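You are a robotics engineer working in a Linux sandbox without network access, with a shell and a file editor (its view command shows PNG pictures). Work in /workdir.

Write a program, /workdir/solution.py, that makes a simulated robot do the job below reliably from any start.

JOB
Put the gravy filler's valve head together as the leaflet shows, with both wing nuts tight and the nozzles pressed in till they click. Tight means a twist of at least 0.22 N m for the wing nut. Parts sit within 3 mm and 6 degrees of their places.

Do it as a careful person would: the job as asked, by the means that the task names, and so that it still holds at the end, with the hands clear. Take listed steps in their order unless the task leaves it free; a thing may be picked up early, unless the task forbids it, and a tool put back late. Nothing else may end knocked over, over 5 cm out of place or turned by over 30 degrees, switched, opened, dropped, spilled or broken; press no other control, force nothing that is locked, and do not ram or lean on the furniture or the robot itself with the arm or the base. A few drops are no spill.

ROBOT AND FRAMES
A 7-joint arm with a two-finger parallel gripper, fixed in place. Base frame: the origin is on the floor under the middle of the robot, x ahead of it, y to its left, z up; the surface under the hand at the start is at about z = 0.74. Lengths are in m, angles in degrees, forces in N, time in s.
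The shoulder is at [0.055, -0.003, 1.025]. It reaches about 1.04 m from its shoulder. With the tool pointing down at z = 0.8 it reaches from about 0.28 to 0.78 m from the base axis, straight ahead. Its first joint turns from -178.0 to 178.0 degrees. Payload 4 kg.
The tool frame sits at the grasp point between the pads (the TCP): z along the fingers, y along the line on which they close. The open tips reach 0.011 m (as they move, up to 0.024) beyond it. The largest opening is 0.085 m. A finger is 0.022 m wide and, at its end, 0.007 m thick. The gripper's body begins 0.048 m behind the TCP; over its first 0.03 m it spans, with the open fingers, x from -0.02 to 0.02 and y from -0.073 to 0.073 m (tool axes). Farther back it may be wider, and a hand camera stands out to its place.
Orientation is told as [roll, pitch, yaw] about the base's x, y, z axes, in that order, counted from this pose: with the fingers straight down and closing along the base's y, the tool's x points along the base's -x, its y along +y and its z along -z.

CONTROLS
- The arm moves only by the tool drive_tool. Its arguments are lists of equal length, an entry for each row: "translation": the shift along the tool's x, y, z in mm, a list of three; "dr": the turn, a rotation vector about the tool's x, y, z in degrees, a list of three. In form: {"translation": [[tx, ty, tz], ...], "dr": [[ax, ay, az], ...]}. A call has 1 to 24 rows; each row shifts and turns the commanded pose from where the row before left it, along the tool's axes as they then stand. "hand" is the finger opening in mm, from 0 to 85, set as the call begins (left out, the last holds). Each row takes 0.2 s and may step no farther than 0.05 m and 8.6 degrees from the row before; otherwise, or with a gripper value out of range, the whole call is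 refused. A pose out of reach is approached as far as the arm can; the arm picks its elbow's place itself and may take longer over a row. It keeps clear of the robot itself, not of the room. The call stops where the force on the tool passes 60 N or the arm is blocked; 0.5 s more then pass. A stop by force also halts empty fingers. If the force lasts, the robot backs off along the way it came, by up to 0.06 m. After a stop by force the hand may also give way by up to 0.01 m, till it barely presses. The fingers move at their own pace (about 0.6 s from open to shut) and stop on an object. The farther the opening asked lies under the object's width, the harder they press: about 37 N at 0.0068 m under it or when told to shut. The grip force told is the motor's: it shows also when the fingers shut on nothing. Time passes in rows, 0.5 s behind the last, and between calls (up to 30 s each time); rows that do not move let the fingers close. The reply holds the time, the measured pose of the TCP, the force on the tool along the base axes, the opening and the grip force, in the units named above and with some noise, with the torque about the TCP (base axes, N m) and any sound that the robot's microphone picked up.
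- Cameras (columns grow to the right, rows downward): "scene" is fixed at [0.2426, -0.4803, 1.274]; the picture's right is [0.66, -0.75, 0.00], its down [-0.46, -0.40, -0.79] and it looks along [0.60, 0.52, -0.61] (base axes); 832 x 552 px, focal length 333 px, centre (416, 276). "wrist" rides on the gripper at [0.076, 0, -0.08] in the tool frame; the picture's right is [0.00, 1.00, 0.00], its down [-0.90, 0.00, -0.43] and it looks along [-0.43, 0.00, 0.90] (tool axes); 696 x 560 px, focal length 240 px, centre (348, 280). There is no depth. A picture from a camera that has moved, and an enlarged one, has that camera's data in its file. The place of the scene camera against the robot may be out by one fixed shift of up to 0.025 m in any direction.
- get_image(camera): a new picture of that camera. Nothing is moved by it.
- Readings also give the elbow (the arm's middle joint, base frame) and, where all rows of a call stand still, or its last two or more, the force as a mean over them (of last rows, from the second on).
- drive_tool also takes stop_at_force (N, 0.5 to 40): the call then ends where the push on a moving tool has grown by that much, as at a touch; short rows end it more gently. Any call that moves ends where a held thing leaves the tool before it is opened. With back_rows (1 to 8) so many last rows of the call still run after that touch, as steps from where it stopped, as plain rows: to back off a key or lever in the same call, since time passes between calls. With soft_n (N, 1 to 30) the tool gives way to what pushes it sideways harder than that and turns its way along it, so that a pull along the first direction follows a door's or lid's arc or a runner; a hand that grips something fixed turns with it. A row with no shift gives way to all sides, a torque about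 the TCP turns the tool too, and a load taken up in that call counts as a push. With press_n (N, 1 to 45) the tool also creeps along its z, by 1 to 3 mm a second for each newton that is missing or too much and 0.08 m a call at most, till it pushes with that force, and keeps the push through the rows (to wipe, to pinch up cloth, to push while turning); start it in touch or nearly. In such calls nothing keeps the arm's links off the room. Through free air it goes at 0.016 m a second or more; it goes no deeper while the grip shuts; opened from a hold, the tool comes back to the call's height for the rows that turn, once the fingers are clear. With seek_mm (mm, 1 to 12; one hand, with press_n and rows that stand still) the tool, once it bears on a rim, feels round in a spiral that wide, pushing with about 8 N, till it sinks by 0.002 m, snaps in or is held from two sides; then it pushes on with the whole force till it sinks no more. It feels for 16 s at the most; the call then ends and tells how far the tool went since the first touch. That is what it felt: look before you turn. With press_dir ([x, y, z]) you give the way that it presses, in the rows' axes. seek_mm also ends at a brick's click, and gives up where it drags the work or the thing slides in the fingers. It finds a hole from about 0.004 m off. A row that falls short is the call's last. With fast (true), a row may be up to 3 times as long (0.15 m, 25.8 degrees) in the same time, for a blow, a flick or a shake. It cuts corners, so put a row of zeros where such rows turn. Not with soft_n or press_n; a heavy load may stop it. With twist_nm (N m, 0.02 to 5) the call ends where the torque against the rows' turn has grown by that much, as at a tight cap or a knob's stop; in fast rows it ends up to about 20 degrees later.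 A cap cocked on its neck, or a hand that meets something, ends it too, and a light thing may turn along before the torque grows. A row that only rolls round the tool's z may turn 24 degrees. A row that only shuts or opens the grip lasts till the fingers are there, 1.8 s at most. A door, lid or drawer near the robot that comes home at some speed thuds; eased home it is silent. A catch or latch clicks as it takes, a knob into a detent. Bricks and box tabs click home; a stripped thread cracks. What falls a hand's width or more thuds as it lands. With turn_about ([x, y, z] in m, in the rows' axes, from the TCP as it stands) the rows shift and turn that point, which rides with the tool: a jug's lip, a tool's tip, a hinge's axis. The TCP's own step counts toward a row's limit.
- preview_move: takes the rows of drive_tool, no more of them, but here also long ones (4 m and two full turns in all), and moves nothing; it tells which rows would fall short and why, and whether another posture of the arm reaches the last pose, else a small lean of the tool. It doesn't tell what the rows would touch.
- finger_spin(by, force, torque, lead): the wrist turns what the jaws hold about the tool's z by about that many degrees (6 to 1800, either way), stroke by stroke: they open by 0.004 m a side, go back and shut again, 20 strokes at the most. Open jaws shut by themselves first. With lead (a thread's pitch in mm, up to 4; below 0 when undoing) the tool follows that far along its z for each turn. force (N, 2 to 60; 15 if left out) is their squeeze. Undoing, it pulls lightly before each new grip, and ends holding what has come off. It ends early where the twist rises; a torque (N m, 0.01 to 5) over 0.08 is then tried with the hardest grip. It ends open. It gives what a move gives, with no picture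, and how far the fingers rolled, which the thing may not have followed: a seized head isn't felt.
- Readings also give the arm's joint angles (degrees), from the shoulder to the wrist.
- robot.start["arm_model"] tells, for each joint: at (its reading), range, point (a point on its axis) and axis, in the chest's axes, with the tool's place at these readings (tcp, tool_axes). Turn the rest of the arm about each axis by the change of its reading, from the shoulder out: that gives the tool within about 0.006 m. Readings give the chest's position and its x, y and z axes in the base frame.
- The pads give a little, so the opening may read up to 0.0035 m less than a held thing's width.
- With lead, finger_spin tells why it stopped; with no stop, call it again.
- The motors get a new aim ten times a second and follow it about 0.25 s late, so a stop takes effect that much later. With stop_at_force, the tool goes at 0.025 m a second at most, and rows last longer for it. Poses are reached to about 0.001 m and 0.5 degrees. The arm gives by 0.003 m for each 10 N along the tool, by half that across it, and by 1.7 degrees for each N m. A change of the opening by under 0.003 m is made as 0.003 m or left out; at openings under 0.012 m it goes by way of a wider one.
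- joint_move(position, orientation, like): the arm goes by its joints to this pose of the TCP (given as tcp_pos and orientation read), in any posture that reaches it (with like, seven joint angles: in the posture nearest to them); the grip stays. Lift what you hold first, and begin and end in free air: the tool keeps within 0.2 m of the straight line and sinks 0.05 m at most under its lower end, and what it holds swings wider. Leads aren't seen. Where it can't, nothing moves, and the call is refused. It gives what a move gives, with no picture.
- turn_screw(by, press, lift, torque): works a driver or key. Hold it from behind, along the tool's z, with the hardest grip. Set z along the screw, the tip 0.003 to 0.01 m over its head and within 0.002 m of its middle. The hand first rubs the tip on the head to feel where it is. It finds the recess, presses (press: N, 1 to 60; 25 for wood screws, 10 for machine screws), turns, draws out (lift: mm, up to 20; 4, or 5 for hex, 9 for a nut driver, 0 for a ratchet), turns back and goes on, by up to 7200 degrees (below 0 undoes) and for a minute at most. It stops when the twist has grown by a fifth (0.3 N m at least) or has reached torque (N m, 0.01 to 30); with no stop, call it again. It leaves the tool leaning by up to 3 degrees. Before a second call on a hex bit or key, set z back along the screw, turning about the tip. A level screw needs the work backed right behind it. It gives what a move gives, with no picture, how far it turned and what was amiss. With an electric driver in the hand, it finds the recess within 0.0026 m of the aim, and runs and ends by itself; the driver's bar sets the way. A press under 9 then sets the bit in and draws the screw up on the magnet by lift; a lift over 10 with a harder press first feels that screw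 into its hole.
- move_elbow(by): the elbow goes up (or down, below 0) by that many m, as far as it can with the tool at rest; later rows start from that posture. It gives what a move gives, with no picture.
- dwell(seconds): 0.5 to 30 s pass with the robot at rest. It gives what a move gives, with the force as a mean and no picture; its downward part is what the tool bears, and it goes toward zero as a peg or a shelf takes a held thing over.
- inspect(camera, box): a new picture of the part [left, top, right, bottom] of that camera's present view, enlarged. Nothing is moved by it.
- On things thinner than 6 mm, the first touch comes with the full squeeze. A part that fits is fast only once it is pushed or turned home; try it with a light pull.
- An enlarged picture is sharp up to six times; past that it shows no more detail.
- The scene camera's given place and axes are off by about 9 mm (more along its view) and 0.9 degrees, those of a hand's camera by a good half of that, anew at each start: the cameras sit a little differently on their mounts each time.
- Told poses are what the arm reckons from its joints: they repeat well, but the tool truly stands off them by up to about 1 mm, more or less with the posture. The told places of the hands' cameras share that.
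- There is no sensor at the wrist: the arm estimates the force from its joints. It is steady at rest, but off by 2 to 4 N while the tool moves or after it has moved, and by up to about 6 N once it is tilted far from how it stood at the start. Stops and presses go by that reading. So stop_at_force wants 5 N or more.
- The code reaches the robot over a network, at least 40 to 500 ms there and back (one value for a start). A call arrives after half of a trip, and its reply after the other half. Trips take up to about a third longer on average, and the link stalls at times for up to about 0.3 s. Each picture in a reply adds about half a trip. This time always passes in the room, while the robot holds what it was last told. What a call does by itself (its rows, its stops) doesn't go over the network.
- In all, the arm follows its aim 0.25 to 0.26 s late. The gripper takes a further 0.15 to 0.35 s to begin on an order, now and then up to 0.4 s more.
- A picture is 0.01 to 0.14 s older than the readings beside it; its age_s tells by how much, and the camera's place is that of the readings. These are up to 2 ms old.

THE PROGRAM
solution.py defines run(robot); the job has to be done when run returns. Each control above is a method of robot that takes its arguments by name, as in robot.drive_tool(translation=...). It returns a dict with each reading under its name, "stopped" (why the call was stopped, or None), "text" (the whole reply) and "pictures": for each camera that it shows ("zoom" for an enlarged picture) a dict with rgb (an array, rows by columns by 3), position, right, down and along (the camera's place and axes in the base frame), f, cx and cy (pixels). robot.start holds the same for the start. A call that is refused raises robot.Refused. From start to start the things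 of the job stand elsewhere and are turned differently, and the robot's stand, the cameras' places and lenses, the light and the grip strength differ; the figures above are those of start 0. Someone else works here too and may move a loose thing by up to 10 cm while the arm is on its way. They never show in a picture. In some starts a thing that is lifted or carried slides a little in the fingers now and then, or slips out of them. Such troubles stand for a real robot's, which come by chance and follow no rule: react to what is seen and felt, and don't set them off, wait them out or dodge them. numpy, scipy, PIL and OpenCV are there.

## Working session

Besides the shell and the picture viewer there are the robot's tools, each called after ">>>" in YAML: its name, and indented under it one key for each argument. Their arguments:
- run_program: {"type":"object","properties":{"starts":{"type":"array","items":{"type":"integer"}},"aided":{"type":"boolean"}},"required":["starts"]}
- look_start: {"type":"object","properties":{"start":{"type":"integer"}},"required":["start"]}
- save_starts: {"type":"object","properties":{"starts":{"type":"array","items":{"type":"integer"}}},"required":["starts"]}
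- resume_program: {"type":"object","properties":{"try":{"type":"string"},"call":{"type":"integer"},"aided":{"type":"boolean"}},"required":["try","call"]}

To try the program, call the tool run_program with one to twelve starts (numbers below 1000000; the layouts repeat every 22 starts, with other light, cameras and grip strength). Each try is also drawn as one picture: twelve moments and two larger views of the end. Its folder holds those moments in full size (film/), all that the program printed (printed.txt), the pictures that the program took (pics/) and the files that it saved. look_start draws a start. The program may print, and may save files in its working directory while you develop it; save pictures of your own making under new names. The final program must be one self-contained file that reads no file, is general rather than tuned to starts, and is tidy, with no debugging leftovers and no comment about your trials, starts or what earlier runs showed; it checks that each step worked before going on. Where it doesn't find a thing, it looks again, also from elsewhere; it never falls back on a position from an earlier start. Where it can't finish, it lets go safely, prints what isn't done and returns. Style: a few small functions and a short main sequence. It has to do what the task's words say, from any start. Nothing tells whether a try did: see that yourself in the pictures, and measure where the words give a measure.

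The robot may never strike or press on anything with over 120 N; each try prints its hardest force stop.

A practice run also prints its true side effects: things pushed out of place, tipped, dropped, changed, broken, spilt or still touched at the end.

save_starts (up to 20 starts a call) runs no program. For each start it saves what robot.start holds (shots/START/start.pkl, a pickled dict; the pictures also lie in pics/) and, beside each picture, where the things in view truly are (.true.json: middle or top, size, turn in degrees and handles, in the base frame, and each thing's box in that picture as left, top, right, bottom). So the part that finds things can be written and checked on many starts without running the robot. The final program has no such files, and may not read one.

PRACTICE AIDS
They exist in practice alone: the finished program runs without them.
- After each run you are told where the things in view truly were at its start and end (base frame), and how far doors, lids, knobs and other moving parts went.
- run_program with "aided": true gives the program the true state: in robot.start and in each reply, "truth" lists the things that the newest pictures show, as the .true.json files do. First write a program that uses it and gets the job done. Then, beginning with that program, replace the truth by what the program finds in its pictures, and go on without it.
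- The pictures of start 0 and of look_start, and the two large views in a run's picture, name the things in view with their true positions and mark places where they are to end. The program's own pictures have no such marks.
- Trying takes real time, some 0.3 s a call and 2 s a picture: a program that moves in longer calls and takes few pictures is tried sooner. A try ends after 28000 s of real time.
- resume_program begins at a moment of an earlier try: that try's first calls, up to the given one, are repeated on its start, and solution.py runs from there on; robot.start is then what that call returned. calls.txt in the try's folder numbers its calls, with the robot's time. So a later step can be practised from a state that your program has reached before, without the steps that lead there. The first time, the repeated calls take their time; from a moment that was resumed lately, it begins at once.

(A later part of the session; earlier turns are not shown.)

```bash
cd /workdir && wc -l src/*.py && cat src/10_geometry.py src/20_shapes.py src/25_parts.py
```

```text
   86 src/10_geometry.py
  143 src/20_shapes.py
   31 src/25_parts.py
  128 src/30_vision.py
   49 src/35_search.py
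  233 src/40_things.py
  132 src/50_arm.py
   75 src/52_hand.py
   70 src/60_body.py
  149 src/65_bench.py
  219 src/70_plan.py
  184 src/80_moves.py
  109 src/85_nuts.py
   57 src/90_main.py
 1665 total
import collections
import functools
import itertools
import operator
from dataclasses import dataclass, field

import cv2
import numpy as np
from scipy import fft, ndimage
from scipy.optimize import least_squares
from scipy.spatial.transform import Rotation

X, Y, Z = np.eye(3)


# ---------------------------------------------------------------- geometry

def unit(v):
    return v / np.maximum(np.linalg.norm(v, axis=-1, keepdims=True), 1e-9)


def turn(axis, degrees):
    """Rotation matrix about an axis; an array of angles gives a stack of them."""
    K, t = np.cross(np.eye(3), axis), np.radians(degrees)[..., None, None]
    return np.eye(3) + np.sin(t) * K + (1 - np.cos(t)) * (K @ K)


def pose(R=np.eye(3), p=(0, 0, 0)):
    """4x4 pose from a rotation and a position; stacks of either give a stack."""
    R, p = np.asarray(R, float), np.asarray(p, float)
    T = np.zeros(np.broadcast_shapes(R.shape[:-2], p.shape[:-1]) + (4, 4))
    T[..., :3, :3], T[..., :3, 3], T[..., 3, 3] = R, p, 1
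    return T


def apply(T, points):
    points = np.asarray(points, float)
    return points @ np.swapaxes(T[..., :3, :3], -1, -2) + (T[..., None, :3, 3] if T.ndim > 2 else T[:3, 3])


def shifted(T, by):
    return pose(p=by) @ T


def raised(T, by):
    return shifted(T, by * Z)


def angle(a, b):
    return np.degrees(np.arccos(np.clip(np.sum(unit(a) * unit(b), -1), -1, 1)))


def heading(v):
    return np.degrees(np.arctan2(v[..., 1], v[..., 0]))


def polar(radius, degrees, z=0.0):
    return turn(Z, degrees) @ (radius * X) + z * Z


def gap(a, b):
    """Distance between the origins of two poses."""
    return np.linalg.norm(a[..., :3, 3] - b[..., :3, 3], axis=-1)


def apart(A, B):
    """How far two poses differ: mm, with a degree counted as one."""
    return gap(A, B) + np.degrees(np.linalg.norm(A[..., :3, :3] - B[..., :3, :3], axis=(-1, -2))) / 2 ** 0.5


def blend(A, B, share):
    """The pose, or poses, this share of the way from A to B."""
    rotation = np.multiply.outer(share, Rotation.from_matrix(A[:3, :3].T @ B[:3, :3]).as_rotvec())
    return pose(A[:3, :3] @ Rotation.from_rotvec(rotation).as_matrix(),
                A[:3, 3] + np.multiply.outer(share, B[:3, 3] - A[:3, 3]))


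def between(A, B, stride=45.0, swing=8.0):
    """Poses on the straight way from A to B, in steps of at most `stride` mm and `swing` degrees."""
    degrees = np.degrees(Rotation.from_matrix(A[:3, :3].T @ B[:3, :3]).magnitude())
    n = int(np.ceil(max(gap(A, B) / stride, degrees / swing, 1)))
    return list(blend(A, B, np.arange(1, n + 1) / n))


inv = np.linalg.inv
first = operator.itemgetter(0)


# ---------------------------------------------------------------- shapes

SPACING = 2.0   # between samples along an edge


def along_edge(a, b):
    """Evenly spaced points on a straight edge, and its direction at each."""
    a, b = np.asarray(a, float), np.asarray(b, float)
    n = max(1, round(np.linalg.norm(b - a) / SPACING))
    return a + np.outer((np.arange(n) + 0.5) / n, b - a), np.tile(unit(b - a), (n, 1))


def ring(radius, z, x=0.0):
    t = np.linspace(0, 2 * np.pi, max(12, round(2 * np.pi * radius / SPACING)), endpoint=False)
    return np.c_[x + radius * np.cos(t), radius * np.sin(t), z + 0 * t], np.c_[-np.sin(t), np.cos(t), 0 * t]


def polygon(corners):
    return [along_edge(a, b) for a, b in zip(corners, np.roll(corners, -1, axis=0))]


class Lathe:
    """A turned solid about an upright axis at x; its profiles are (radius, z), bottom to top."""

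    def __init__(self, outside, bore=(), x=0.0):
        self.outside, self.bore, self.x = np.array(outside, float), np.array(bore, float), x
        self.edges = [ring(r, z, x) for r, z in [*outside, *bore]]

    def holds(self, P, skin=0.15):
        r, z = np.hypot(P[..., 0] - self.x, P[..., 1]), P[..., 2]
        radius, height = self.outside.T
        inside = (z > height[0] + skin) & (z < height[-1] - skin) & (r < np.interp(z, height, radius) - skin)
        if len(self.bore):
            inside &= r > np.interp(z, self.bore[:, 1], self.bore[:, 0]) + skin
        return inside

    def limbs(self, eyes):
        """The side outlines as each eye sees them: points, directions and whether they exist."""
        eyes = eyes - self.x * X
        far, facing = np.hypot(eyes[:, :1], eyes[:, 1:2]) + 1e-6, np.arctan2(eyes[:, 1:2], eyes[:, :1])
        for (r0, z0), (r1, z1) in zip(self.outside, self.outside[1:]):
            if z1 - z0 < SPACING:
                continue
            r, z = along_edge((r0, z0), (r1, z1))[0].T
            slope = (r1 - r0) / (z1 - z0)
            cosine = (r0 + slope * (eyes[:, 2:] - z0)) / far
            for side in (-1, 1):
                t = facing + side * np.arccos(np.clip(cosine, -1, 1)) + 0 * r
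                yield (np.stack([self.x + r * np.cos(t), r * np.sin(t), z + 0 * t], -1),
                       unit(np.stack([slope * np.cos(t), slope * np.sin(t), 1 + 0 * t], -1)),
                       np.abs(cosine + 0 * r) < 1)


class Slab:
    """A convex (x, z) outline, given anticlockwise, from -half to half in y."""

    def __init__(self, outline, half):
        self.outline, self.half = np.array(outline, float), half
        self.edges = [e for y in (-half, half) for e in polygon(np.insert(self.outline, 1, y, axis=1))]

    def holds(self, P, skin=0.15):
        inside = np.abs(P[..., 1]) < self.half - skin
        for a, (dx, dz) in zip(self.outline, unit(np.roll(self.outline, -1, axis=0) - self.outline)):
            inside &= dx * (P[..., 2] - a[1]) - dz * (P[..., 0] - a[0]) > skin
        return inside

    def limbs(self, eyes):
        return ()


class Block:
    """A box, from its ranges along x, y and z."""

    def __init__(self, x, y, z):
        self.low, self.high = np.sort([x, y, z], axis=1).T
        self.edges = [e for h in z for e in polygon([(x[i], y[j], h) for i, j in ((0, 0), (1, 0), (1, 1), (0, 1))])]

    def holds(self, P, skin=0.15):
        return ((P > self.low + skin) & (P < self.high - skin)).all(-1)

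    def limbs(self, eyes):
        return ()


def skin_points(solid, spacing):
    """Points all over a solid's surface."""
    corners = np.concatenate([points for points, _ in solid.edges])
    axes = [np.linspace(a, b, 2 + int((b - a) / spacing)) for a, b in zip(corners.min(0), corners.max(0))]
    grid = np.stack(np.meshgrid(*axes), -1)
    inside = solid.holds(grid, -0.3)
    return np.float32(grid[inside & ~ndimage.binary_erosion(inside)])


class Shape:
    """Solids less hollows, with further edges marked; `clear` is how much of a hidden edge shows through."""

    def __init__(self, solids=(), hollows=(), marks=(), clear=0.0):
        self.solids, self.hollows, self.clear = solids, hollows, clear
        edges = [e for solid in (*solids, *hollows) for e in solid.edges] + list(marks)
        self.points, self.directions = (np.concatenate(part) for part in zip(*edges))
        self.radius = np.linalg.norm(self.points, axis=1).max()

    def cloud(self):
        return np.concatenate([skin_points(solid, 1.0 if self.radius < 50 else 1.6) for solid in self.solids])

    def holds(self, P, skin=0.15):
        inside = np.zeros(P.shape[:-1], bool)
        for solid in self.solids:
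            inside |= solid.holds(P, skin)
        for hollow in self.hollows:
            inside &= ~hollow.holds(P, -skin)
        return inside

    def outline(self, poses, eye):
        """For a stack of poses: the edge points, their directions and how well the eye sees each."""
        eyes = apply(inv(poses), eye[None])[:, 0]
        shape = (len(poses),) + self.points.shape
        sets = [(np.broadcast_to(self.points, shape), np.broadcast_to(self.directions, shape), np.ones(shape[:2], bool))]
        sets += [limb for solid in self.solids for limb in solid.limbs(eyes)]
        P, D, real = (np.concatenate(part, axis=1) for part in zip(*sets))
        ray = unit(eyes[:, None] - P)
        steps = np.float32([0.7, 1.7, 3.5, 6.5, 11, 17, 25])[:, None, None, None]
        hidden = self.holds(np.float32(P) + steps * np.float32(ray)).any(axis=0)
        shows = real * np.where(hidden, self.clear, 1.0) * np.linalg.norm(np.cross(D, ray), axis=-1)
        side = unit(np.cross(eyes, [0.6, 0.7, 0.4]))
        across = ray @ np.stack([side, np.cross(eyes, side) / np.linalg.norm(eyes, axis=1)[:, None]], -1)
        shows /= np.maximum(crowding(across * np.linalg.norm(eyes, axis=1)[:, None, None] / SPACING, shows), 1)
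        return apply(poses, P), D @ np.swapaxes(poses[:, :3, :3], 1, 2), shows


def crowding(xy, weights):
    """For stacks of points, the sum of the weights in the unit square that each lies in."""
    keys = np.floor(xy) @ (1, 1e4) + 1e8 * np.arange(len(xy))[:, None]
    square = np.unique(keys.ravel(), return_inverse=True)[1]
    return np.bincount(square, weights.ravel())[square].reshape(weights.shape)


def mirrored(half):
    """A profile that is the same at both ends, from its upper half."""
    return [(r, -z) for r, z in reversed(half)] + half


# ---------------------------------------------------------------- the valve head

POCKETS, STUDS = (-56.0, 0.0, 56.0), (-106.0, 106.0)   # along the body
WING = [(9, -9.7), (18.7, -4.5), (21, 7.5), (20.3, 10.7), (17.3, 12.3), (14, 12), (11.8, 10), (8.3, 2)]

BODY = Shape([Block((-122, 122), (-32, 32), (4, 40)), *(Lathe([(4, 40), (4, 112.4), (3, 113.4)], x=x) for x in STUDS)],
             [Lathe([(15.35, 30), (15.35, 38.8), (16.8, 40)], x=x) for x in POCKETS],
             [ring(7.26, 30.2, x) for x in POCKETS])
SEAT = Shape([Lathe(mirrored([(15, 10.2), (14.4, 11)]), mirrored([(5.3, 9.7), (6.5, 11)]))])
POPPET = Shape([Lathe(mirrored([(12, 4.1), (11, 5), (5, 5), (5, 17), (3, 19)]))])
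SPRING = Shape([Lathe(mirrored([(8.6, 12.4)]), mirrored([(6.4, 12.4)]))])
TUBE = Shape([Lathe(mirrored([(20, 24.5)]), mirrored([(15.7, 23.3), (16.9, 24.5)]))], clear=0.4)
COVER = Shape([Block((-122, 122), (-24, 24), (-6, 6))],
              [Lathe(mirrored([(r, 5), (r + 1, 6)]), x=x) for r, xs in ((8, POCKETS), (4.6, STUDS)) for x in xs])
NUT = Shape([Lathe([(9.5, -12.5), (9, 1.5)], [(5.4, -12.5), (4.2, -11.3), (4.2, 0.7), (5, 1.5)]),
             Slab(WING, 2.4), Slab([(-x, z) for x, z in reversed(WING)], 2.4)])
NOZZLE = Shape([Lathe([(6.6, -22), (8, -20.5), (8, -12), (12.5, -12), (12.5, 2), (11.4, 3), (5.75, 22)],
                      [(4, -22), (4, 22)])])

# What else stands on the bench. The body's flange, feet and port only count as obstacles.
MOUNTING = Shape([Block((-122, 122), (-40, 40), (0, 4)), Block((-12, 12), (32, 47), (0, 33)),
                  Block((-17, 17), (47, 50), (0, 38)),
                  *(Block((122 * i, 145 * i), (15 * j, 38 * j), (0, 6)) for i in (-1, 1) for j in (-1, 1))])
BOARDS = [Shape([Block((-110, 110), (-115, 115), (0, 18))], [Lathe([(r, 0), (r, 18)], x=x) for x in (-68, 0, 68)])
          for r in (6, 9)]
REST = Shape([Block((-85, -73), (-30, 30), (0, 12)), Block((73, 85), (-30, 30), (0, 12)),
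              Block((-73, 73), (-7.5, 7.5), (0, 4))])
LEAFLET = Shape([Block((-210, 210), (0, 300), (-3, 0))])
LEAFLET_ROOM = Shape([Block((-218, 218), (-3, 305), (2, 4))])
```

```bash
cd /workdir && cat src/30_vision.py src/35_search.py
```

```text
# ---------------------------------------------------------------- pictures

class View:
    """A picture, with its camera's true pose: the told pose times the mount's error."""

    def __init__(self, picture, error=np.eye(4)):
        axes = np.column_stack([picture[k] for k in ("right", "down", "along")])
        self.told = pose(Rotation.from_matrix(axes).as_matrix(), 1000 * np.asarray(picture["position"]))
        self.camera = self.told @ error
        self.f, self.centre = picture["f"], np.array([picture["cx"], picture["cy"]]) - 0.5
        self.rgb = np.asarray(picture["rgb"], np.uint8)
        self.log = np.log(np.float32(self.rgb) + 20)
        self.free = np.zeros(self.rgb.shape[:2], np.float32)
        self.free[3:-3, 3:-3] = 1
        self.slopes = {}

    @property
    def eye(self):
        return self.camera[:3, 3]

    def project(self, P):
        q = (P - self.eye) @ self.camera[:3, :3]
        return self.centre + self.f * q[..., :2] / np.maximum(q[..., 2:], 1.0)

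    def scale(self, P):
        """Pixels per mm at these points."""
        return self.f / np.maximum((P - self.eye) @ self.camera[:3, 2], 1.0)

    def sees(self, P):
        return sample(self.free, self.project(P)) > 0.99

    def soft(self, blur):
        return cv2.GaussianBlur(self.log, (0, 0), blur)

    def gradient(self, blur):
        """Colour slopes along the picture's two axes, and how large the grain makes them."""
        if blur not in self.slopes:
            gx, gy = sharp_slopes(self.soft(blur), round(4 * blur))
            self.slopes[blur] = gx, gy, np.percentile(np.sqrt((gx ** 2 + gy ** 2).sum(2))[::4, ::4], 40) + 0.001
        return self.slopes[blur]

    def keep_shared(self, other):
        """Keep only the edges that another picture shows in the same pixels."""
        for blur in (1.0, 2.0):
            (*own, grain), (*others, _) = self.gradient(blur), other.gradient(blur)
            weaker = np.square(own).sum((0, 3)) < np.square(others).sum((0, 3))
            self.slopes[blur] = *np.where(weaker[..., None], own, others), grain


def sharp_slopes(image, stride):
    """An image's slopes along its two axes, less the broad ones that soft shadows make."""
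    slopes = [cv2.Sobel(image, -1, *order, scale=1 / 8) for order in ((1, 0), (0, 1))]
    broad = [cv2.medianBlur(g[stride // 2::stride, stride // 2::stride], 5) for g in slopes]
    return [g - cv2.resize(b, g.shape[1::-1]) for g, b in zip(slopes, broad)]


def sample(image, uv):
    uv = np.float32(np.clip(uv, -9, 9999))
    flat = uv.reshape(-1, uv.shape[-2] if uv.ndim > 2 else 1, 2)
    return cv2.remap(image, flat, None, cv2.INTER_LINEAR).reshape(uv.shape[:-1] + image.shape[2:])


def match_edges(view, shape, T, reach):
    """Pair the model's edge points with the picture's edges up to `reach` off.

    Gives the points, the way in which each must move to cross its edge, how far, and two weights:
    how well the point should show, and how clear an edge was found."""
    P, D, shows = (a[0] for a in shape.outline(T[None], view.eye))
    P, D, shows = P[shows > 0.03], D[shows > 0.03], shows[shows > 0.03]
    across = unit(np.cross(D, P - view.eye))
    uv = view.project(P)
    normal = unit(view.project(P + 0.1 * D) - uv) @ [[0, 1], [-1, 0]]
    rate = np.sum((view.project(P + 0.1 * across) - uv) * normal, 1) / 0.1
    reach = max(reach, 1.5 / np.median(np.abs(rate)))
    gx, gy, grain = view.gradient(1.0 if reach * np.median(np.abs(rate)) < 9 else 2.0)
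    offsets = np.linspace(-reach, reach, 25)
    line = uv[:, None] + (rate[:, None] * offsets)[..., None] * normal[:, None]
    gx, gy, (nx, ny) = sample(gx, line), sample(gy, line), normal.T[:, :, None, None]
    strength = np.linalg.norm(gx * nx + gy * ny, axis=2) - np.linalg.norm(gy * nx - gx * ny, axis=2)
    before, here, after = strength[:, :-2], strength[:, 1:-1], strength[:, 2:]
    clear = np.where((here > before) & (here >= after) & (here > 0), here ** 2 / (here ** 2 + (2.5 * grain) ** 2), 0)
    best = np.arange(len(P)), np.argmax(clear * np.abs(here) ** 0.3 * np.exp(-1.5 * (offsets[1:-1] / reach) ** 2), 1)
    finer = 0.5 * (before - after)[best] / np.minimum((before - 2 * here + after)[best], -1e-9)
    return P, across, offsets[1:-1][best[1]] + np.clip(finer, -1, 1) * reach / 12, shows, clear[best] * view.sees(P)


def motion(step, about):
    """The rigid motion for a small shift and rotation vector about a point."""
    R = Rotation.from_rotvec(step[3:]).as_matrix()
    return pose(R, about - R @ about + step[:3])


def robust_step(J, misses, weights, spread, stiffness, strain):
    """Least-squares step that discounts outliers and is pulled toward -strain by `stiffness`."""
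    step = np.zeros(J.shape[1])
    for _ in range(4):
        w = weights / (1 + ((misses - J @ step) / spread) ** 2)
        step = np.linalg.solve(J.T @ (w[:, None] * J) + stiffness, J.T @ (w * misses) - stiffness @ strain)
    return step


# How firmly a fit is held back along and about x, y and z.
FREE = (0.01, 0.01, 0.03, 5, 5, 5)
LEVEL = (0.01, 0.01, 0.01, 1e7, 1e7, 5)
RESTING = (0.01, 0.01, 30, 300, 300, 5)
SLIDING = (0.01, 0.01, 1e4, 1e7, 1e7, 5)


def refine(views, shape, T, reaches=(3, 2, 1.3, 0.9, 0.6, 0.6), firm=FREE, axes=np.eye(3)):
    """Fit a pose to the edges in the views; `firm` holds it back along and about `axes`."""
    frame = np.kron(np.eye(2), axes)
    stiffness, start = frame @ np.diag(firm) @ frame.T, T
    for reach in reaches:
        P, across, misses, shows, clear = map(np.concatenate, zip(*(match_edges(v, shape, T, reach) for v in views)))
        strain = np.r_[T[:3, 3] - start[:3, 3], Rotation.from_matrix(T[:3, :3] @ start[:3, :3].T).as_rotvec()]
        J = np.c_[across, np.cross(P - T[:3, 3], across)]
        T = motion(robust_step(J, misses, shows * clear, reach / 3, stiffness, strain), T[:3, 3]) @ T
    return T


def agreement(view, shape, T, unseen=0.0):
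    """The share of the model's edges that the picture shows; those out of sight count against it by `unseen`."""
    P, _, misses, shows, clear = match_edges(view, shape, T, 0.8)
    spread = max(0.35, 0.7 / view.scale(T[:3, 3]))
    found = np.sum(shows * clear * np.exp(-0.5 * (misses / spread) ** 2))
    return float(found / (np.sum(shows * np.where(view.sees(P), 1, unseen)) + 1e-6))


class EdgeMap:
    """A view's edges laid on a level plane, as complex numbers: clearness at twice the edge's angle."""

    def __init__(self, view, centre, half, cell):
        self.view, self.centre, self.cell, self.half = view, np.array(centre, float), cell, round(half / cell)
        steps = (np.arange(4 * self.half) - 2 * self.half - 0.5) * cell / 2
        uv = view.project(np.float32(self.centre + steps[:, None, None] * Y + steps[:, None] * X))
        blur = max(0.7, 0.3 * cell * view.scale(self.centre))
        self.flat = sample(view.soft(round(blur, 1)), uv)
        gx, gy = sharp_slopes(self.flat, 4)
        tensor, free = np.sum((gy - 1j * gx) ** 2, axis=2), sample(view.free, uv) > 0.99
        grain = np.percentile(np.abs(tensor[free]), 40) + 1.5e-6 if free.any() else 1.0
        edges = (free * tensor / (np.abs(tensor) + 12 * grain)).reshape(2 * self.half, 2, -1, 2).mean((1, 3))
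        self.field = np.complex64(ndimage.gaussian_filter(edges, 0.6))

    def cells(self, P):
        """Where the rays through these points meet the plane, as column + 1j * row."""
        eye = self.view.eye
        Q = (eye + (P - eye) * (self.centre[2] - eye[2]) / (P[..., 2:] - eye[2]) - self.centre) / self.cell
        return Q[..., 0] + 1j * Q[..., 1] + self.half * (1 + 1j)

    def search(self, shape, poses, reach, count=1):
        """Slide the poses level by up to `reach`; gives the places where an outline fits best, as (score, pose)."""
        P, D, shows = shape.outline(poses, self.view.eye)
        at = self.cells(P)
        way = self.cells(P + 0.01 * D) - at
        weights = shows * np.exp(2j * np.angle(way)) / shows.sum(1, keepdims=True)
        at = np.stack([np.rint(at.imag), np.rint(at.real)]).astype(int)
        n, low, high = round(reach / self.cell), at.min((1, 2)), at.max((1, 2))
        size = [fft.next_fast_len(s) for s in high - low + 2 * n + 1]
        rows, columns = (np.clip(np.arange(s) + a - n, 0, 2 * self.half - 1) for s, a in zip(size, low))
        spectrum = fft.fft2(self.field[rows[:, None], columns])
        fits = np.zeros((len(poses), 2 * n + 1, 2 * n + 1), np.float32)
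        for i in range(len(poses)):
            template = np.zeros(size, np.complex64)
            np.add.at(template, (at[0, i] - low[0], at[1, i] - low[1]), weights[i])
            fits[i] = fft.ifft2(spectrum * fft.fft2(template).conj()).real[:2 * n + 1, :2 * n + 1]
        best = fits.max(0)
        peaks = np.argwhere(best == ndimage.maximum_filter(best, 7))
        stride = self.cell * (self.view.eye[2] - poses[0, 2, 3]) / (self.view.eye[2] - self.centre[2])
        return [(best[j, i], shifted(poses[fits[:, j, i].argmax()], stride * np.array([i - n, j - n, 0])))
                for j, i in peaks[np.argsort(-best[tuple(peaks.T)])[:count]]]


def spun(T, step, span=360):
    """The pose turned about the upright through its origin, in steps."""
    return pose(turn(Z, np.arange(0, span, step)) @ T[:3, :3], T[:3, 3])
```

```bash
cd /workdir && cat src/40_things.py src/50_arm.py src/52_hand.py
```

```text
# ---------------------------------------------------------------- telling the parts apart

PLAIN, YELLOW, RED, BLUE, GAUDY = range(5)


@dataclass(eq=False)
class Kind:
    """A kind of part. Tilts are about its x, in degrees; `entry` is how far it slides into its place."""
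    name: str
    shape: Shape
    hue: int
    waists: list
    entry: float
    rests: tuple = (0,)
    leans: tuple = ()
    round: bool = True
    reversible: bool = True
    texture: tuple = (0, 1)
    vague: float = 3.0   # how far the pictures may be out about its tilt
    parks: tuple = ((0, 0), (90, 1))   # the tilts at which it may be set down to be taken anew, and the cost of each

    @functools.cache
    def postures(self, tilt):
        """Its poses at this tilt on a level top at the origin, turned every way."""
        T = pose(turn(X, tilt))
        T = raised(T, -apply(T, self.shape.points)[:, 2].min())
        if tilt % 180 == 0:
            return T[None] if self.round else spun(T, 15, 180)
        return spun(T, 15, 180 if tilt == 90 and self.reversible else 360)

    def alike(self, T):
        """The poses that are as good as T, by the part's symmetry."""
        if self.round and angle(T[:3, 2], Z) % 179 > 1:
            level = unit(np.cross(Z, T[:3, 2]))
            T = pose(np.column_stack([np.cross(level, T[:3, 2]), level, T[:3, 2]]), T[:3, 3])
        spins = spun(np.eye(4), 15 if self.round else 180)
        return T @ (np.concatenate([spins, spins @ pose(turn(Y, 180))]) if self.reversible else spins)


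@dataclass(eq=False)
class Thing:
    shape: Shape
    T: np.ndarray
    kind: Kind = None
    score: float = 1.0
    fast: bool = False

    @property
    def p(self):
        return self.T[:3, 3]

    @property
    def cloud(self):
        return apply(self.T, self.shape.cloud)


@dataclass
class Waist:
    """Where the pads may close: along y of the axes R, on a line along their z. A rough one only serves to shift a part."""
    width: float
    length: float
    middle: tuple = (0, 0, 0)
    weakness: float = 0.0
    R: np.ndarray = field(default_factory=lambda: np.eye(3))
    rough: bool = False


def ends(width, length, middle=(0, 0, 0)):
    return Waist(width, length, middle, 1.5, turn(X, 90), True)


SEATS = Kind("valve seat", SEAT, YELLOW, [Waist(30, 20), ends(22, 18)], 10, (0, 45, 90), (22, 68))
POPPETS = Kind("poppet", POPPET, PLAIN, [Waist(24, 8), Waist(10, 11, (0, 0, 11.5), 0.4), Waist(10, 11, (0, 0, -11.5), 0.4),
                                         ends(38, 6)], 14, (0, 62, 90), (30,), texture=(0, 0.45))
SPRINGS = Kind("spring", SPRING, PLAIN, [Waist(17.4, 24), ends(25, 14)], 14, (0, 90), (30, 60), texture=(0.75, 1), vague=8)
TUBES = Kind("sight tube", TUBE, PLAIN, [Waist(40, 48), ends(49, 36)], 12, (0, 90), (22, 45, 68), texture=(0, 0.2))
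COVERS = Kind("cover", COVER, BLUE, [Waist(width, length, (x, 0, 0), abs(x) / 30 + abs(roll) / 7, turn(X, roll), roll != 0)
                                     for width, length, roll in ((48, 12, 0), (49.4, 7, 14), (49.4, 7, -14))
                                     for x in (0, -20, 20, -40, 40)], 25, round=False, reversible=False, vague=1.5)
NUTS = Kind("wing nut", NUT, PLAIN, [Waist(42.3, 8, (0, 0, 7), R=turn(Z, 90)), Waist(18.7, 13, (0, 0, -5.5)),
                                     Waist(10.3, 7, (15.4, 0, 6.8), 0.5, turn(Y, 17) @ turn(Z, 90), True),
                                     ends(14, 18, (0, 0, -5.5))],
            5, (0, 68, 90), (35, 115), round=False, reversible=False, vague=9, parks=((0, 0), (22, 0.5), (90, 5)))
NOZZLES = Kind("nozzle", NOZZLE, RED, [Waist(25, 14, (0, 0, -5)), Waist(16, 7.5, (0, 0, -16.7), 1), ends(44, 10)], 3.5,
               (0, 90), (30, 65, 110, 180), reversible=False)
SMALL_PARTS = SEATS, POPPETS, SPRINGS, TUBES, NUTS, NOZZLES


def hues(log):
    """The colour class of each pixel."""
    warm, green = log[..., 0] - log[..., 1], log[..., 1] - log[..., 2]
    return np.select([(warm > 0.5) & (green < 0.3), (warm < 0.35) & (green > 0.42), green < -0.35, warm > 0.35],
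                     [RED, YELLOW, BLUE, GAUDY], PLAIN)


class Relief:
    """The heights of the table and of these things over a 1 mm grid, with the things widened by `margin`."""

    def __init__(self, table, things, margin=1):
        points = np.concatenate([thing.cloud for thing in things])
        self.table = table
        self.corner = points[:, :2].min(0) - 85
        self.map = np.full(np.int32(points[:, :2].max(0) + 85 - self.corner), table, np.float32)
        np.maximum.at(self.map, self.cells(points), np.float32(points[:, 2]))
        self.map = cv2.dilate(cv2.morphologyEx(self.map, cv2.MORPH_CLOSE, None),
                              cv2.getStructuringElement(cv2.MORPH_ELLIPSE, (2 * margin + 1,) * 2))

    def cells(self, P):
        return tuple(np.clip(P[..., i] - self.corner[i] + 0.5, 0, self.map.shape[i] - 1).astype(np.int32) for i in (0, 1))

    def height(self, P):
        return self.map[self.cells(P)]

    def levels(self, point, reach):
        """Which of the usual tops (table, boards, body, valves, cover in its place) lie near a point."""
        near = point + reach * np.array(list(itertools.product((-1, 0, 1), (-1, 0, 1), (0,))))
        tops = self.table + np.array([0, 18, 40, 57, 101])
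        return tops[(np.abs(self.height(near)[:, None] - tops) < 9).any(0)]

    def headroom(self, P):
        """How far the lowest of each set of points lies above the relief."""
        return (P[..., 2] - self.height(P)).min(-1)


def silhouette(view, shape, T, grow=0.0):
    """A mask of the pixels that a shape's solids cover."""
    mask = np.zeros(view.free.shape, np.uint8)
    for solid in shape.solids:
        hull = cv2.convexHull(np.int32(view.project(apply(T, np.concatenate([p for p, _ in solid.edges]))).round()))
        cv2.fillConvexPoly(mask, hull, 1)
        cv2.polylines(mask, [hull], True, 1, 1 + round(2 * grow * view.scale(T[:3, 3])))
    return mask > 0


def hide(views, things, grow=1.0):
    """Take what these things cover out of the views."""
    for view, thing in itertools.product(views, things):
        view.free[silhouette(view, thing.shape, thing.T, grow)] = 0


def hide_edges(views, things):
    """Take the edges of these things out of the views."""
    for view, thing in itertools.product(views, things):
        P, D, shows = (a[0] for a in thing.shape.outline(thing.T[None], view.eye))
        dashes = view.project(np.stack([P - SPACING / 2 * D, P + SPACING / 2 * D], 1)[shows > 0.03])
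        cv2.polylines(view.free, np.int32(dashes.round()), False, 0, round(2.2 * view.scale(thing.p)))


def likeness(views, kind, T):
    """How well the views show such a part at this pose, by its edges, its colour and its texture."""
    scores = []
    for view in views:
        inner = view.project(apply(T, 0.85 * kind.shape.cloud[::7]))
        colour = np.mean(hues(sample(view.log, inner)) == kind.hue)
        gx, gy, _ = view.gradient(1.0)
        busy = np.mean(np.hypot(sample(gx, inner), sample(gy, inner))[:, 1] * view.scale(T[:3, 3]) > 0.06)
        odd = abs(busy - np.clip(busy, *kind.texture))
        scores.append(agreement(view, kind.shape, T, 0.75) * min(1, colour / 0.6) * max(0, 1 - odd / 0.4))
    return float(np.mean(scores)) * (1 + kind.shape.clear)


def guesses(view, ground, spot, leaning):
    """Likely parts within 32 mm of a spot, on any of the tops that are there."""
    edges = EdgeMap(view, np.r_[spot[:2], ground.table + 20], 80, 1.25)
    if np.sum(np.abs(edges.field[32:-32, 32:-32]) > 0.3) < 40:
        return
    colours = np.bincount(hues(edges.flat[64:-64:2, 64:-64:2]).ravel(), minlength=5)
    for level, kind in itertools.product(ground.levels(spot, 38), SMALL_PARTS):
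        if colours[kind.hue] > 80:
            for tilt in kind.rests + kind.leans * leaning:
                poses = shifted(kind.postures(tilt), np.r_[spot[:2], level])
                for score, T in edges.search(kind.shape, poses, 32, 3):
                    if score > 0.13 and level in ground.levels(T[:3, 3], 8):
                        yield Thing(kind.shape, T, kind, score)


def best_first(things):
    return sorted(things, key=lambda thing: -thing.score)


def distinct(rough):
    """The guesses worth a closer fit: the best few of each kind at each place."""
    kept = []
    for guess in best_first(rough):
        rivals = [other for other in kept if gap(guess.T, other.T) < 22]
        like = [other for other in rivals if other.kind is guess.kind]
        if (len(like) < 5 and all(apart(guess.T, other.T) > 6 for other in like)
                and all(guess.score > 0.7 * other.score for other in like)
                and all(guess.score > 0.4 * other.score for other in rivals)):
            kept.append(guess)
    return kept


def polished(views, kind, T):
    """The best of the fits that begin at T and at T rocked about each of its axes."""
    starts = [T, *(T @ pose(turn(axis, degrees)) for axis in (X, Y, Z) for degrees in (-15, 15))]
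    return max((refine(views, kind.shape, start) for start in starts), key=lambda T: likeness(views, kind, T))


def settled(views, ground, part):
    """The part's pose, set upright or flat and down on its top where the views allow it."""
    T, tilt = part.T, angle(part.T[:3, 2], Z)
    off = tilt - 90 * round(tilt / 90)
    if abs(off) < part.kind.vague:
        T = pose(turn(unit(np.cross(T[:3, 2], Z)), off) @ T[:3, :3], T[:3, 3])
    drop = min(apply(T, part.shape.points)[:, 2].min() - ground.levels(part.p, 15), key=abs, default=0)
    return refine(views, part.shape, raised(T, -drop * (-7 < drop < 3)), (0.9, 0.6, 0.6), SLIDING)


def scan(views, ground, spots, expected):
    """The parts that the views show around these spots, or as expected. With one view, they are taken to rest as usual."""
    stereo = len(views) > 1
    firm = FREE if stereo else RESTING
    found = [part for view in views
             for part in distinct(guess for spot in spots for guess in guesses(view, ground, spot, stereo))]
    found += [Thing(part.shape, part.T, part.kind) for part in expected if stereo]
    for part in found:
        part.T = refine(views, part.shape, part.T, firm=firm)
        usual = min(abs(angle(part.T[:3, 2], Z) - tilt) for tilt in (*part.kind.rests, 180)) < 9
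        part.score = likeness(views, part.kind, part.T) * (1 if usual else 0.85)
    parts, taken = [], np.zeros(views[0].free.shape, bool)
    for part in best_first(part for part in found if part.score > 0.2):
        covers = silhouette(views[0], part.shape, part.T)
        sunk = np.mean(part.cloud[:, 2] < ground.height(part.cloud) - 3)
        if sunk < 0.25 and np.sum(covers & taken) < 0.35 * covers.sum():
            taken |= covers
            if stereo and not part.kind.round:
                part.T = polished(views, part.kind, part.T)
            part.T = settled(views, ground, part)
            parts.append(part)
    return parts


# ---------------------------------------------------------------- the arm

SHOULDER = np.array([60.0, 0.0, 1025.0])
UPPER_ARM, FOREARM, WRIST = 420.8, 314.3, 309.5
TABLE, CARRY = 740.0, 930.0   # heights of the table, roughly, and of the tool on its way
HOVER = 50.0                  # how far from a grip or a place the hand waits and looks
DOWN = np.diag([-1.0, 1.0, -1.0])
# The joints' working ranges: inside their limits, and away from the straight elbow and wrist.
JOINT_RANGE = np.array([(-165, 165), (-20, 110), (-1, 1), (10, 140), (-140, 140), (11, 111), (-165, 165)], float)


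def posture(T):
    """Joint angles for tool poses, with the elbow straight up."""
    R = T[..., :3, :3]
    wrist = T[..., :3, 3] - WRIST * R[..., 2] - SHOULDER
    far = np.linalg.norm(wrist, axis=-1)
    bend, lift = (np.degrees(np.arccos(np.clip(c, -1, 1))) for c in (
        (far ** 2 - UPPER_ARM ** 2 - FOREARM ** 2) / (2 * UPPER_ARM * FOREARM),
        (far ** 2 + UPPER_ARM ** 2 - FOREARM ** 2) / (2 * UPPER_ARM * far)))
    swing, lean = heading(wrist), angle(wrist, Z) - lift
    M = np.swapaxes(turn(Z, swing) @ turn(Y, lean + bend), -1, -2) @ R
    return np.stack([swing, lean, 0 * far, bend, -heading(M[..., 2]), angle(M[..., 2], Z),
                     heading(M[..., 2, :])], -1)


def tool_pose(q):
    """The tool poses for joint angles with the elbow straight up."""
    upper = turn(Z, q[..., 0]) @ turn(Y, q[..., 1])
    fore = upper @ turn(Y, q[..., 3])
    R = fore @ turn(Z, -q[..., 4]) @ turn(Y, q[..., 5]) @ turn(Z, 180 - q[..., 6])
    return pose(R, SHOULDER + UPPER_ARM * upper[..., 2] + FOREARM * fore[..., 2] + WRIST * R[..., 2])


def slack(T):
    """Degrees left to the nearest end of a joint's working range."""
    q = posture(T)
    return np.delete(np.minimum(q - JOINT_RANGE[:, 0], JOINT_RANGE[:, 1] - q), 2, axis=-1).min(-1)


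def hand_pose(yaw, tilt, p=(0, 0, 0)):
    """The tool pointing down with its camera toward `yaw`, then tilted so that the camera rises."""
    return pose(turn(Z, np.add(yaw, 180)) @ turn(Y, tilt) @ DOWN, p)


class Arm:
    """The arm and gripper: the tool's measured pose `T`, the commanded `aim`, the clicks heard and whether anything went amiss."""

    def __init__(self, robot):
        self.robot, self.clicks, self.upset = robot, 0, False
        self.note(robot.start)
        self.aim = self.T

    def note(self, reply):
        R = Rotation.from_euler("xyz", reply["orientation"], degrees=True).as_matrix() @ DOWN
        self.T, self.width, self.reply = pose(R, 1000 * np.array(reply["tcp_pos"])), 1000 * reply["width"], reply
        self.clicks += "snap" in reply["text"] or "click" in reply["text"]
        self.upset |= bool(reply["stopped"]) and "asked" not in reply["stopped"]
        return reply["stopped"]

    def follow(self, way, **options):
        """Drive through these poses, a row for each; gives the reason for a stop, if there was one."""
        for i in range(0, len(way), 24):
            poses = np.array([self.aim, *way[i:i + 24]])
            rows = inv(poses[:-1]) @ poses[1:]
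            turns = Rotation.from_matrix(rows[:, :3, :3]).as_rotvec(degrees=True)
            self.aim = poses[-1]
            stop = self.note(self.robot.drive_tool(translation=rows[:, :3, 3].tolist(), dr=turns.tolist(), **options))
            if stop:
                passed = np.array([T for A, B in zip(poses, poses[1:]) for T in between(A, B, 0.2, 0.2)])
                self.aim = passed[apart(passed, self.T).argmin()]
            if apart(self.aim, self.T) > 5 or "press_n" in options:
                self.aim = self.T
            if stop:
                return stop

    def go(self, *poses, stride=45.0, **options):
        way = [self.aim]
        for T in poses:
            way += between(way[-1], T, stride)
        return self.follow(way[1:], **options)

    def ease(self, T, stride=5.0, force=12):
        """Go straight toward T until something is touched, allowing for how far the arm stands off its aim."""
        return self.go(shifted(T, self.aim[:3, 3] - self.T[:3, 3]), stride=stride, stop_at_force=force)

    def roll(self, degrees, pace, **options):
        """Roll about the tool's own axis, by at most `pace` degrees a row."""
        angles = np.linspace(0, degrees, 2 + int(abs(degrees) / (pace + 0.01)))[1:]
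        return self.follow(self.aim @ pose(turn(Z, angles)), **options)

    def grip(self, width):
        self.go(self.aim, hand=float(np.clip(width, 0, 85)))

    def holding(self):
        return self.reply["gripper_force"] > 8 and self.width > 4

    def put_down(self):
        """Lower whatever the hand holds till it bears, and open the fingers."""
        if self.holding():
            self.ease(raised(self.aim, TABLE - self.aim[2, 3]), force=6)
            self.grip(self.width + 12)
        self.go(aloft(self.aim))

    def jump(self, T):
        """Go by the joints into the usual posture for this pose; gives the reason if it can't."""
        angles = Rotation.from_matrix(T[:3, :3] @ DOWN).as_euler("xyz", degrees=True)
        try:
            stop = self.note(self.robot.joint_move(position=(T[:3, 3] / 1000).tolist(), orientation=angles.tolist(),
                                                   like=posture(T).tolist()))
        except self.robot.Refused as refusal:
            return str(refusal)
        self.aim = self.T if stop else T
        return stop

    def travel(self, T, **options):
        """Rise to the carrying height, cross along the joints' own way and come down to T."""
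        A, B = aloft(self.aim), aloft(T)
        steps = 2 + int(np.abs(posture(A) - posture(B)).max() / 20)
        stop = self.go(*map(aloft, tool_pose(np.linspace(posture(A), posture(B), steps)[:-1])), B, **options)
        if not stop and apart(self.T, B) > 5:
            stop = self.jump(B)
        self.aim = blend(self.aim, self.T, 0.2)
        return stop or (self.go(T) if gap(B, T) > 0.1 else None)


def aloft(T):
    """The pose at the carrying height or above, drawn in or pushed out as far as the arm needs."""
    outward = np.outer(sorted(range(-200, 101, 5), key=abs), unit(T[:3, 3] * (1, 1, 0)))
    options = shifted(raised(T, max(CARRY - T[2, 3], 0)), outward)
    return options[np.argmax(np.minimum(slack(options), 0))]


# ---------------------------------------------------------------- the hand and its camera

# Boxes in the tool's frame, as (x, y, z) ranges.
PALM = [((-19, 19), (-38, 38), (-100, -48)), ((-19, 19), (-72, 72), (-100, -58))]
FITTINGS = [((58, 86), (-13, 13), (-100, -77)), ((66, 96), (-13, 13), (-114, -88)), ((-53, 60), (-18, 18), (-120, -86)),
            ((-53, -30), (-18, 18), (-115, -75)), ((33, 78), (-46, 46), (-156, -132)),
            ((-40, 40), (-40, 40), (-130, -85)), ((-46, 46), (-46, 46), (-260, -130))]


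def fingertip(width):
    """How far beyond the tool's origin the fingers end at this opening."""
    return np.interp(width, [0, 20, 40, 60, 85], [24, 23.8, 22.3, 18.7, 11])


def fingers(width, stroke=0.0):
    """Boxes for the pads, their backs and the knuckles, as each finger opens from this width by `stroke`."""
    y, z = width / 2, fingertip(width)
    return [((-x, x), (side * (y + near), side * (y + far + stroke)), (z - back, z - front))
            for x, near, far, back, front in ((11, 0, 7.5, 38, 0), (9, 7.5, 13, 42, 5), (18, 0, 30, 65, 40))
            for side in (-1, 1)]


class Camera:
    """The wrist camera. `error` is its true pose in the frame of the told one."""

    def __init__(self, arm):
        self.arm, self.error = arm, np.eye(4)
        self.whole = View(arm.robot.start["pictures"]["wrist"])
        self.mount, self.count = inv(arm.T) @ self.whole.told, 1

    def over(self, point, distance, yaw, tilt, ray):
        """The tool pose that sees a point along `ray` (tool frame), from this distance."""
        T = hand_pose(yaw, tilt)
        return shifted(T, point - apply(T, self.mount[:3, 3] + distance * unit(ray)))

    def shoot(self, point, zoom):
        """An enlarged picture around a point, once the arm is still, with the hand masked out."""
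        self.arm.note(self.arm.robot.dwell(seconds=0.8))
        self.whole.camera = self.arm.T @ self.mount @ self.error
        size = np.array(self.whole.rgb.shape[1::-1])
        half = size / zoom / 2
        middle = np.clip(self.whole.project(point), half, size - half)
        reply = self.arm.robot.inspect(camera="wrist", box=np.r_[middle - half, middle + half].tolist())
        view = self.view(reply["pictures"]["zoom"], self.arm.width)
        self.count += 1
        self.mount = blend(self.mount, inv(self.arm.T) @ view.told, 1 / self.count)
        return view

    def view(self, picture, width):
        view = View(picture, self.error)
        view.tool = view.told @ inv(self.mount)
        for box in fingers(width + 1) + PALM:
            corners = view.project(apply(view.tool, list(itertools.product(*box))))
            cv2.fillConvexPoly(view.free, cv2.convexHull(np.int32(corners)), 0)
        return view

    def calibrate(self, fits, body):
        """Find the mount's error and the body's pose, from views paired with its pose in their own frames."""
        seen = [(view.told, apply(fit, P), P) for view, fit in fits
                for P in [BODY.points[view.sees(apply(view.camera @ fit, BODY.points))][::8]]]

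        def unpack(x):
            return motion(np.r_[x[:3], np.radians(x[3:6])], np.zeros(3)), pose(turn(Z, x[6]), x[7:])

        def misses(x):
            error, T = unpack(x)
            pairs = [(apply(inv(told @ error) @ T, P), Q) for told, Q, P in seen]
            return np.concatenate([600 * (A[:, :2] / A[:, 2:] - B[:, :2] / B[:, 2:]).ravel() for A, B in pairs]
                                  + [x[:6] / [8, 8, 8, 0.6, 0.6, 0.6]])

        start = np.r_[np.zeros(6), heading(body[:3, 0]), body[:3, 3]]
        self.error, body = unpack(least_squares(misses, start, loss="soft_l1").x)
        return body
```

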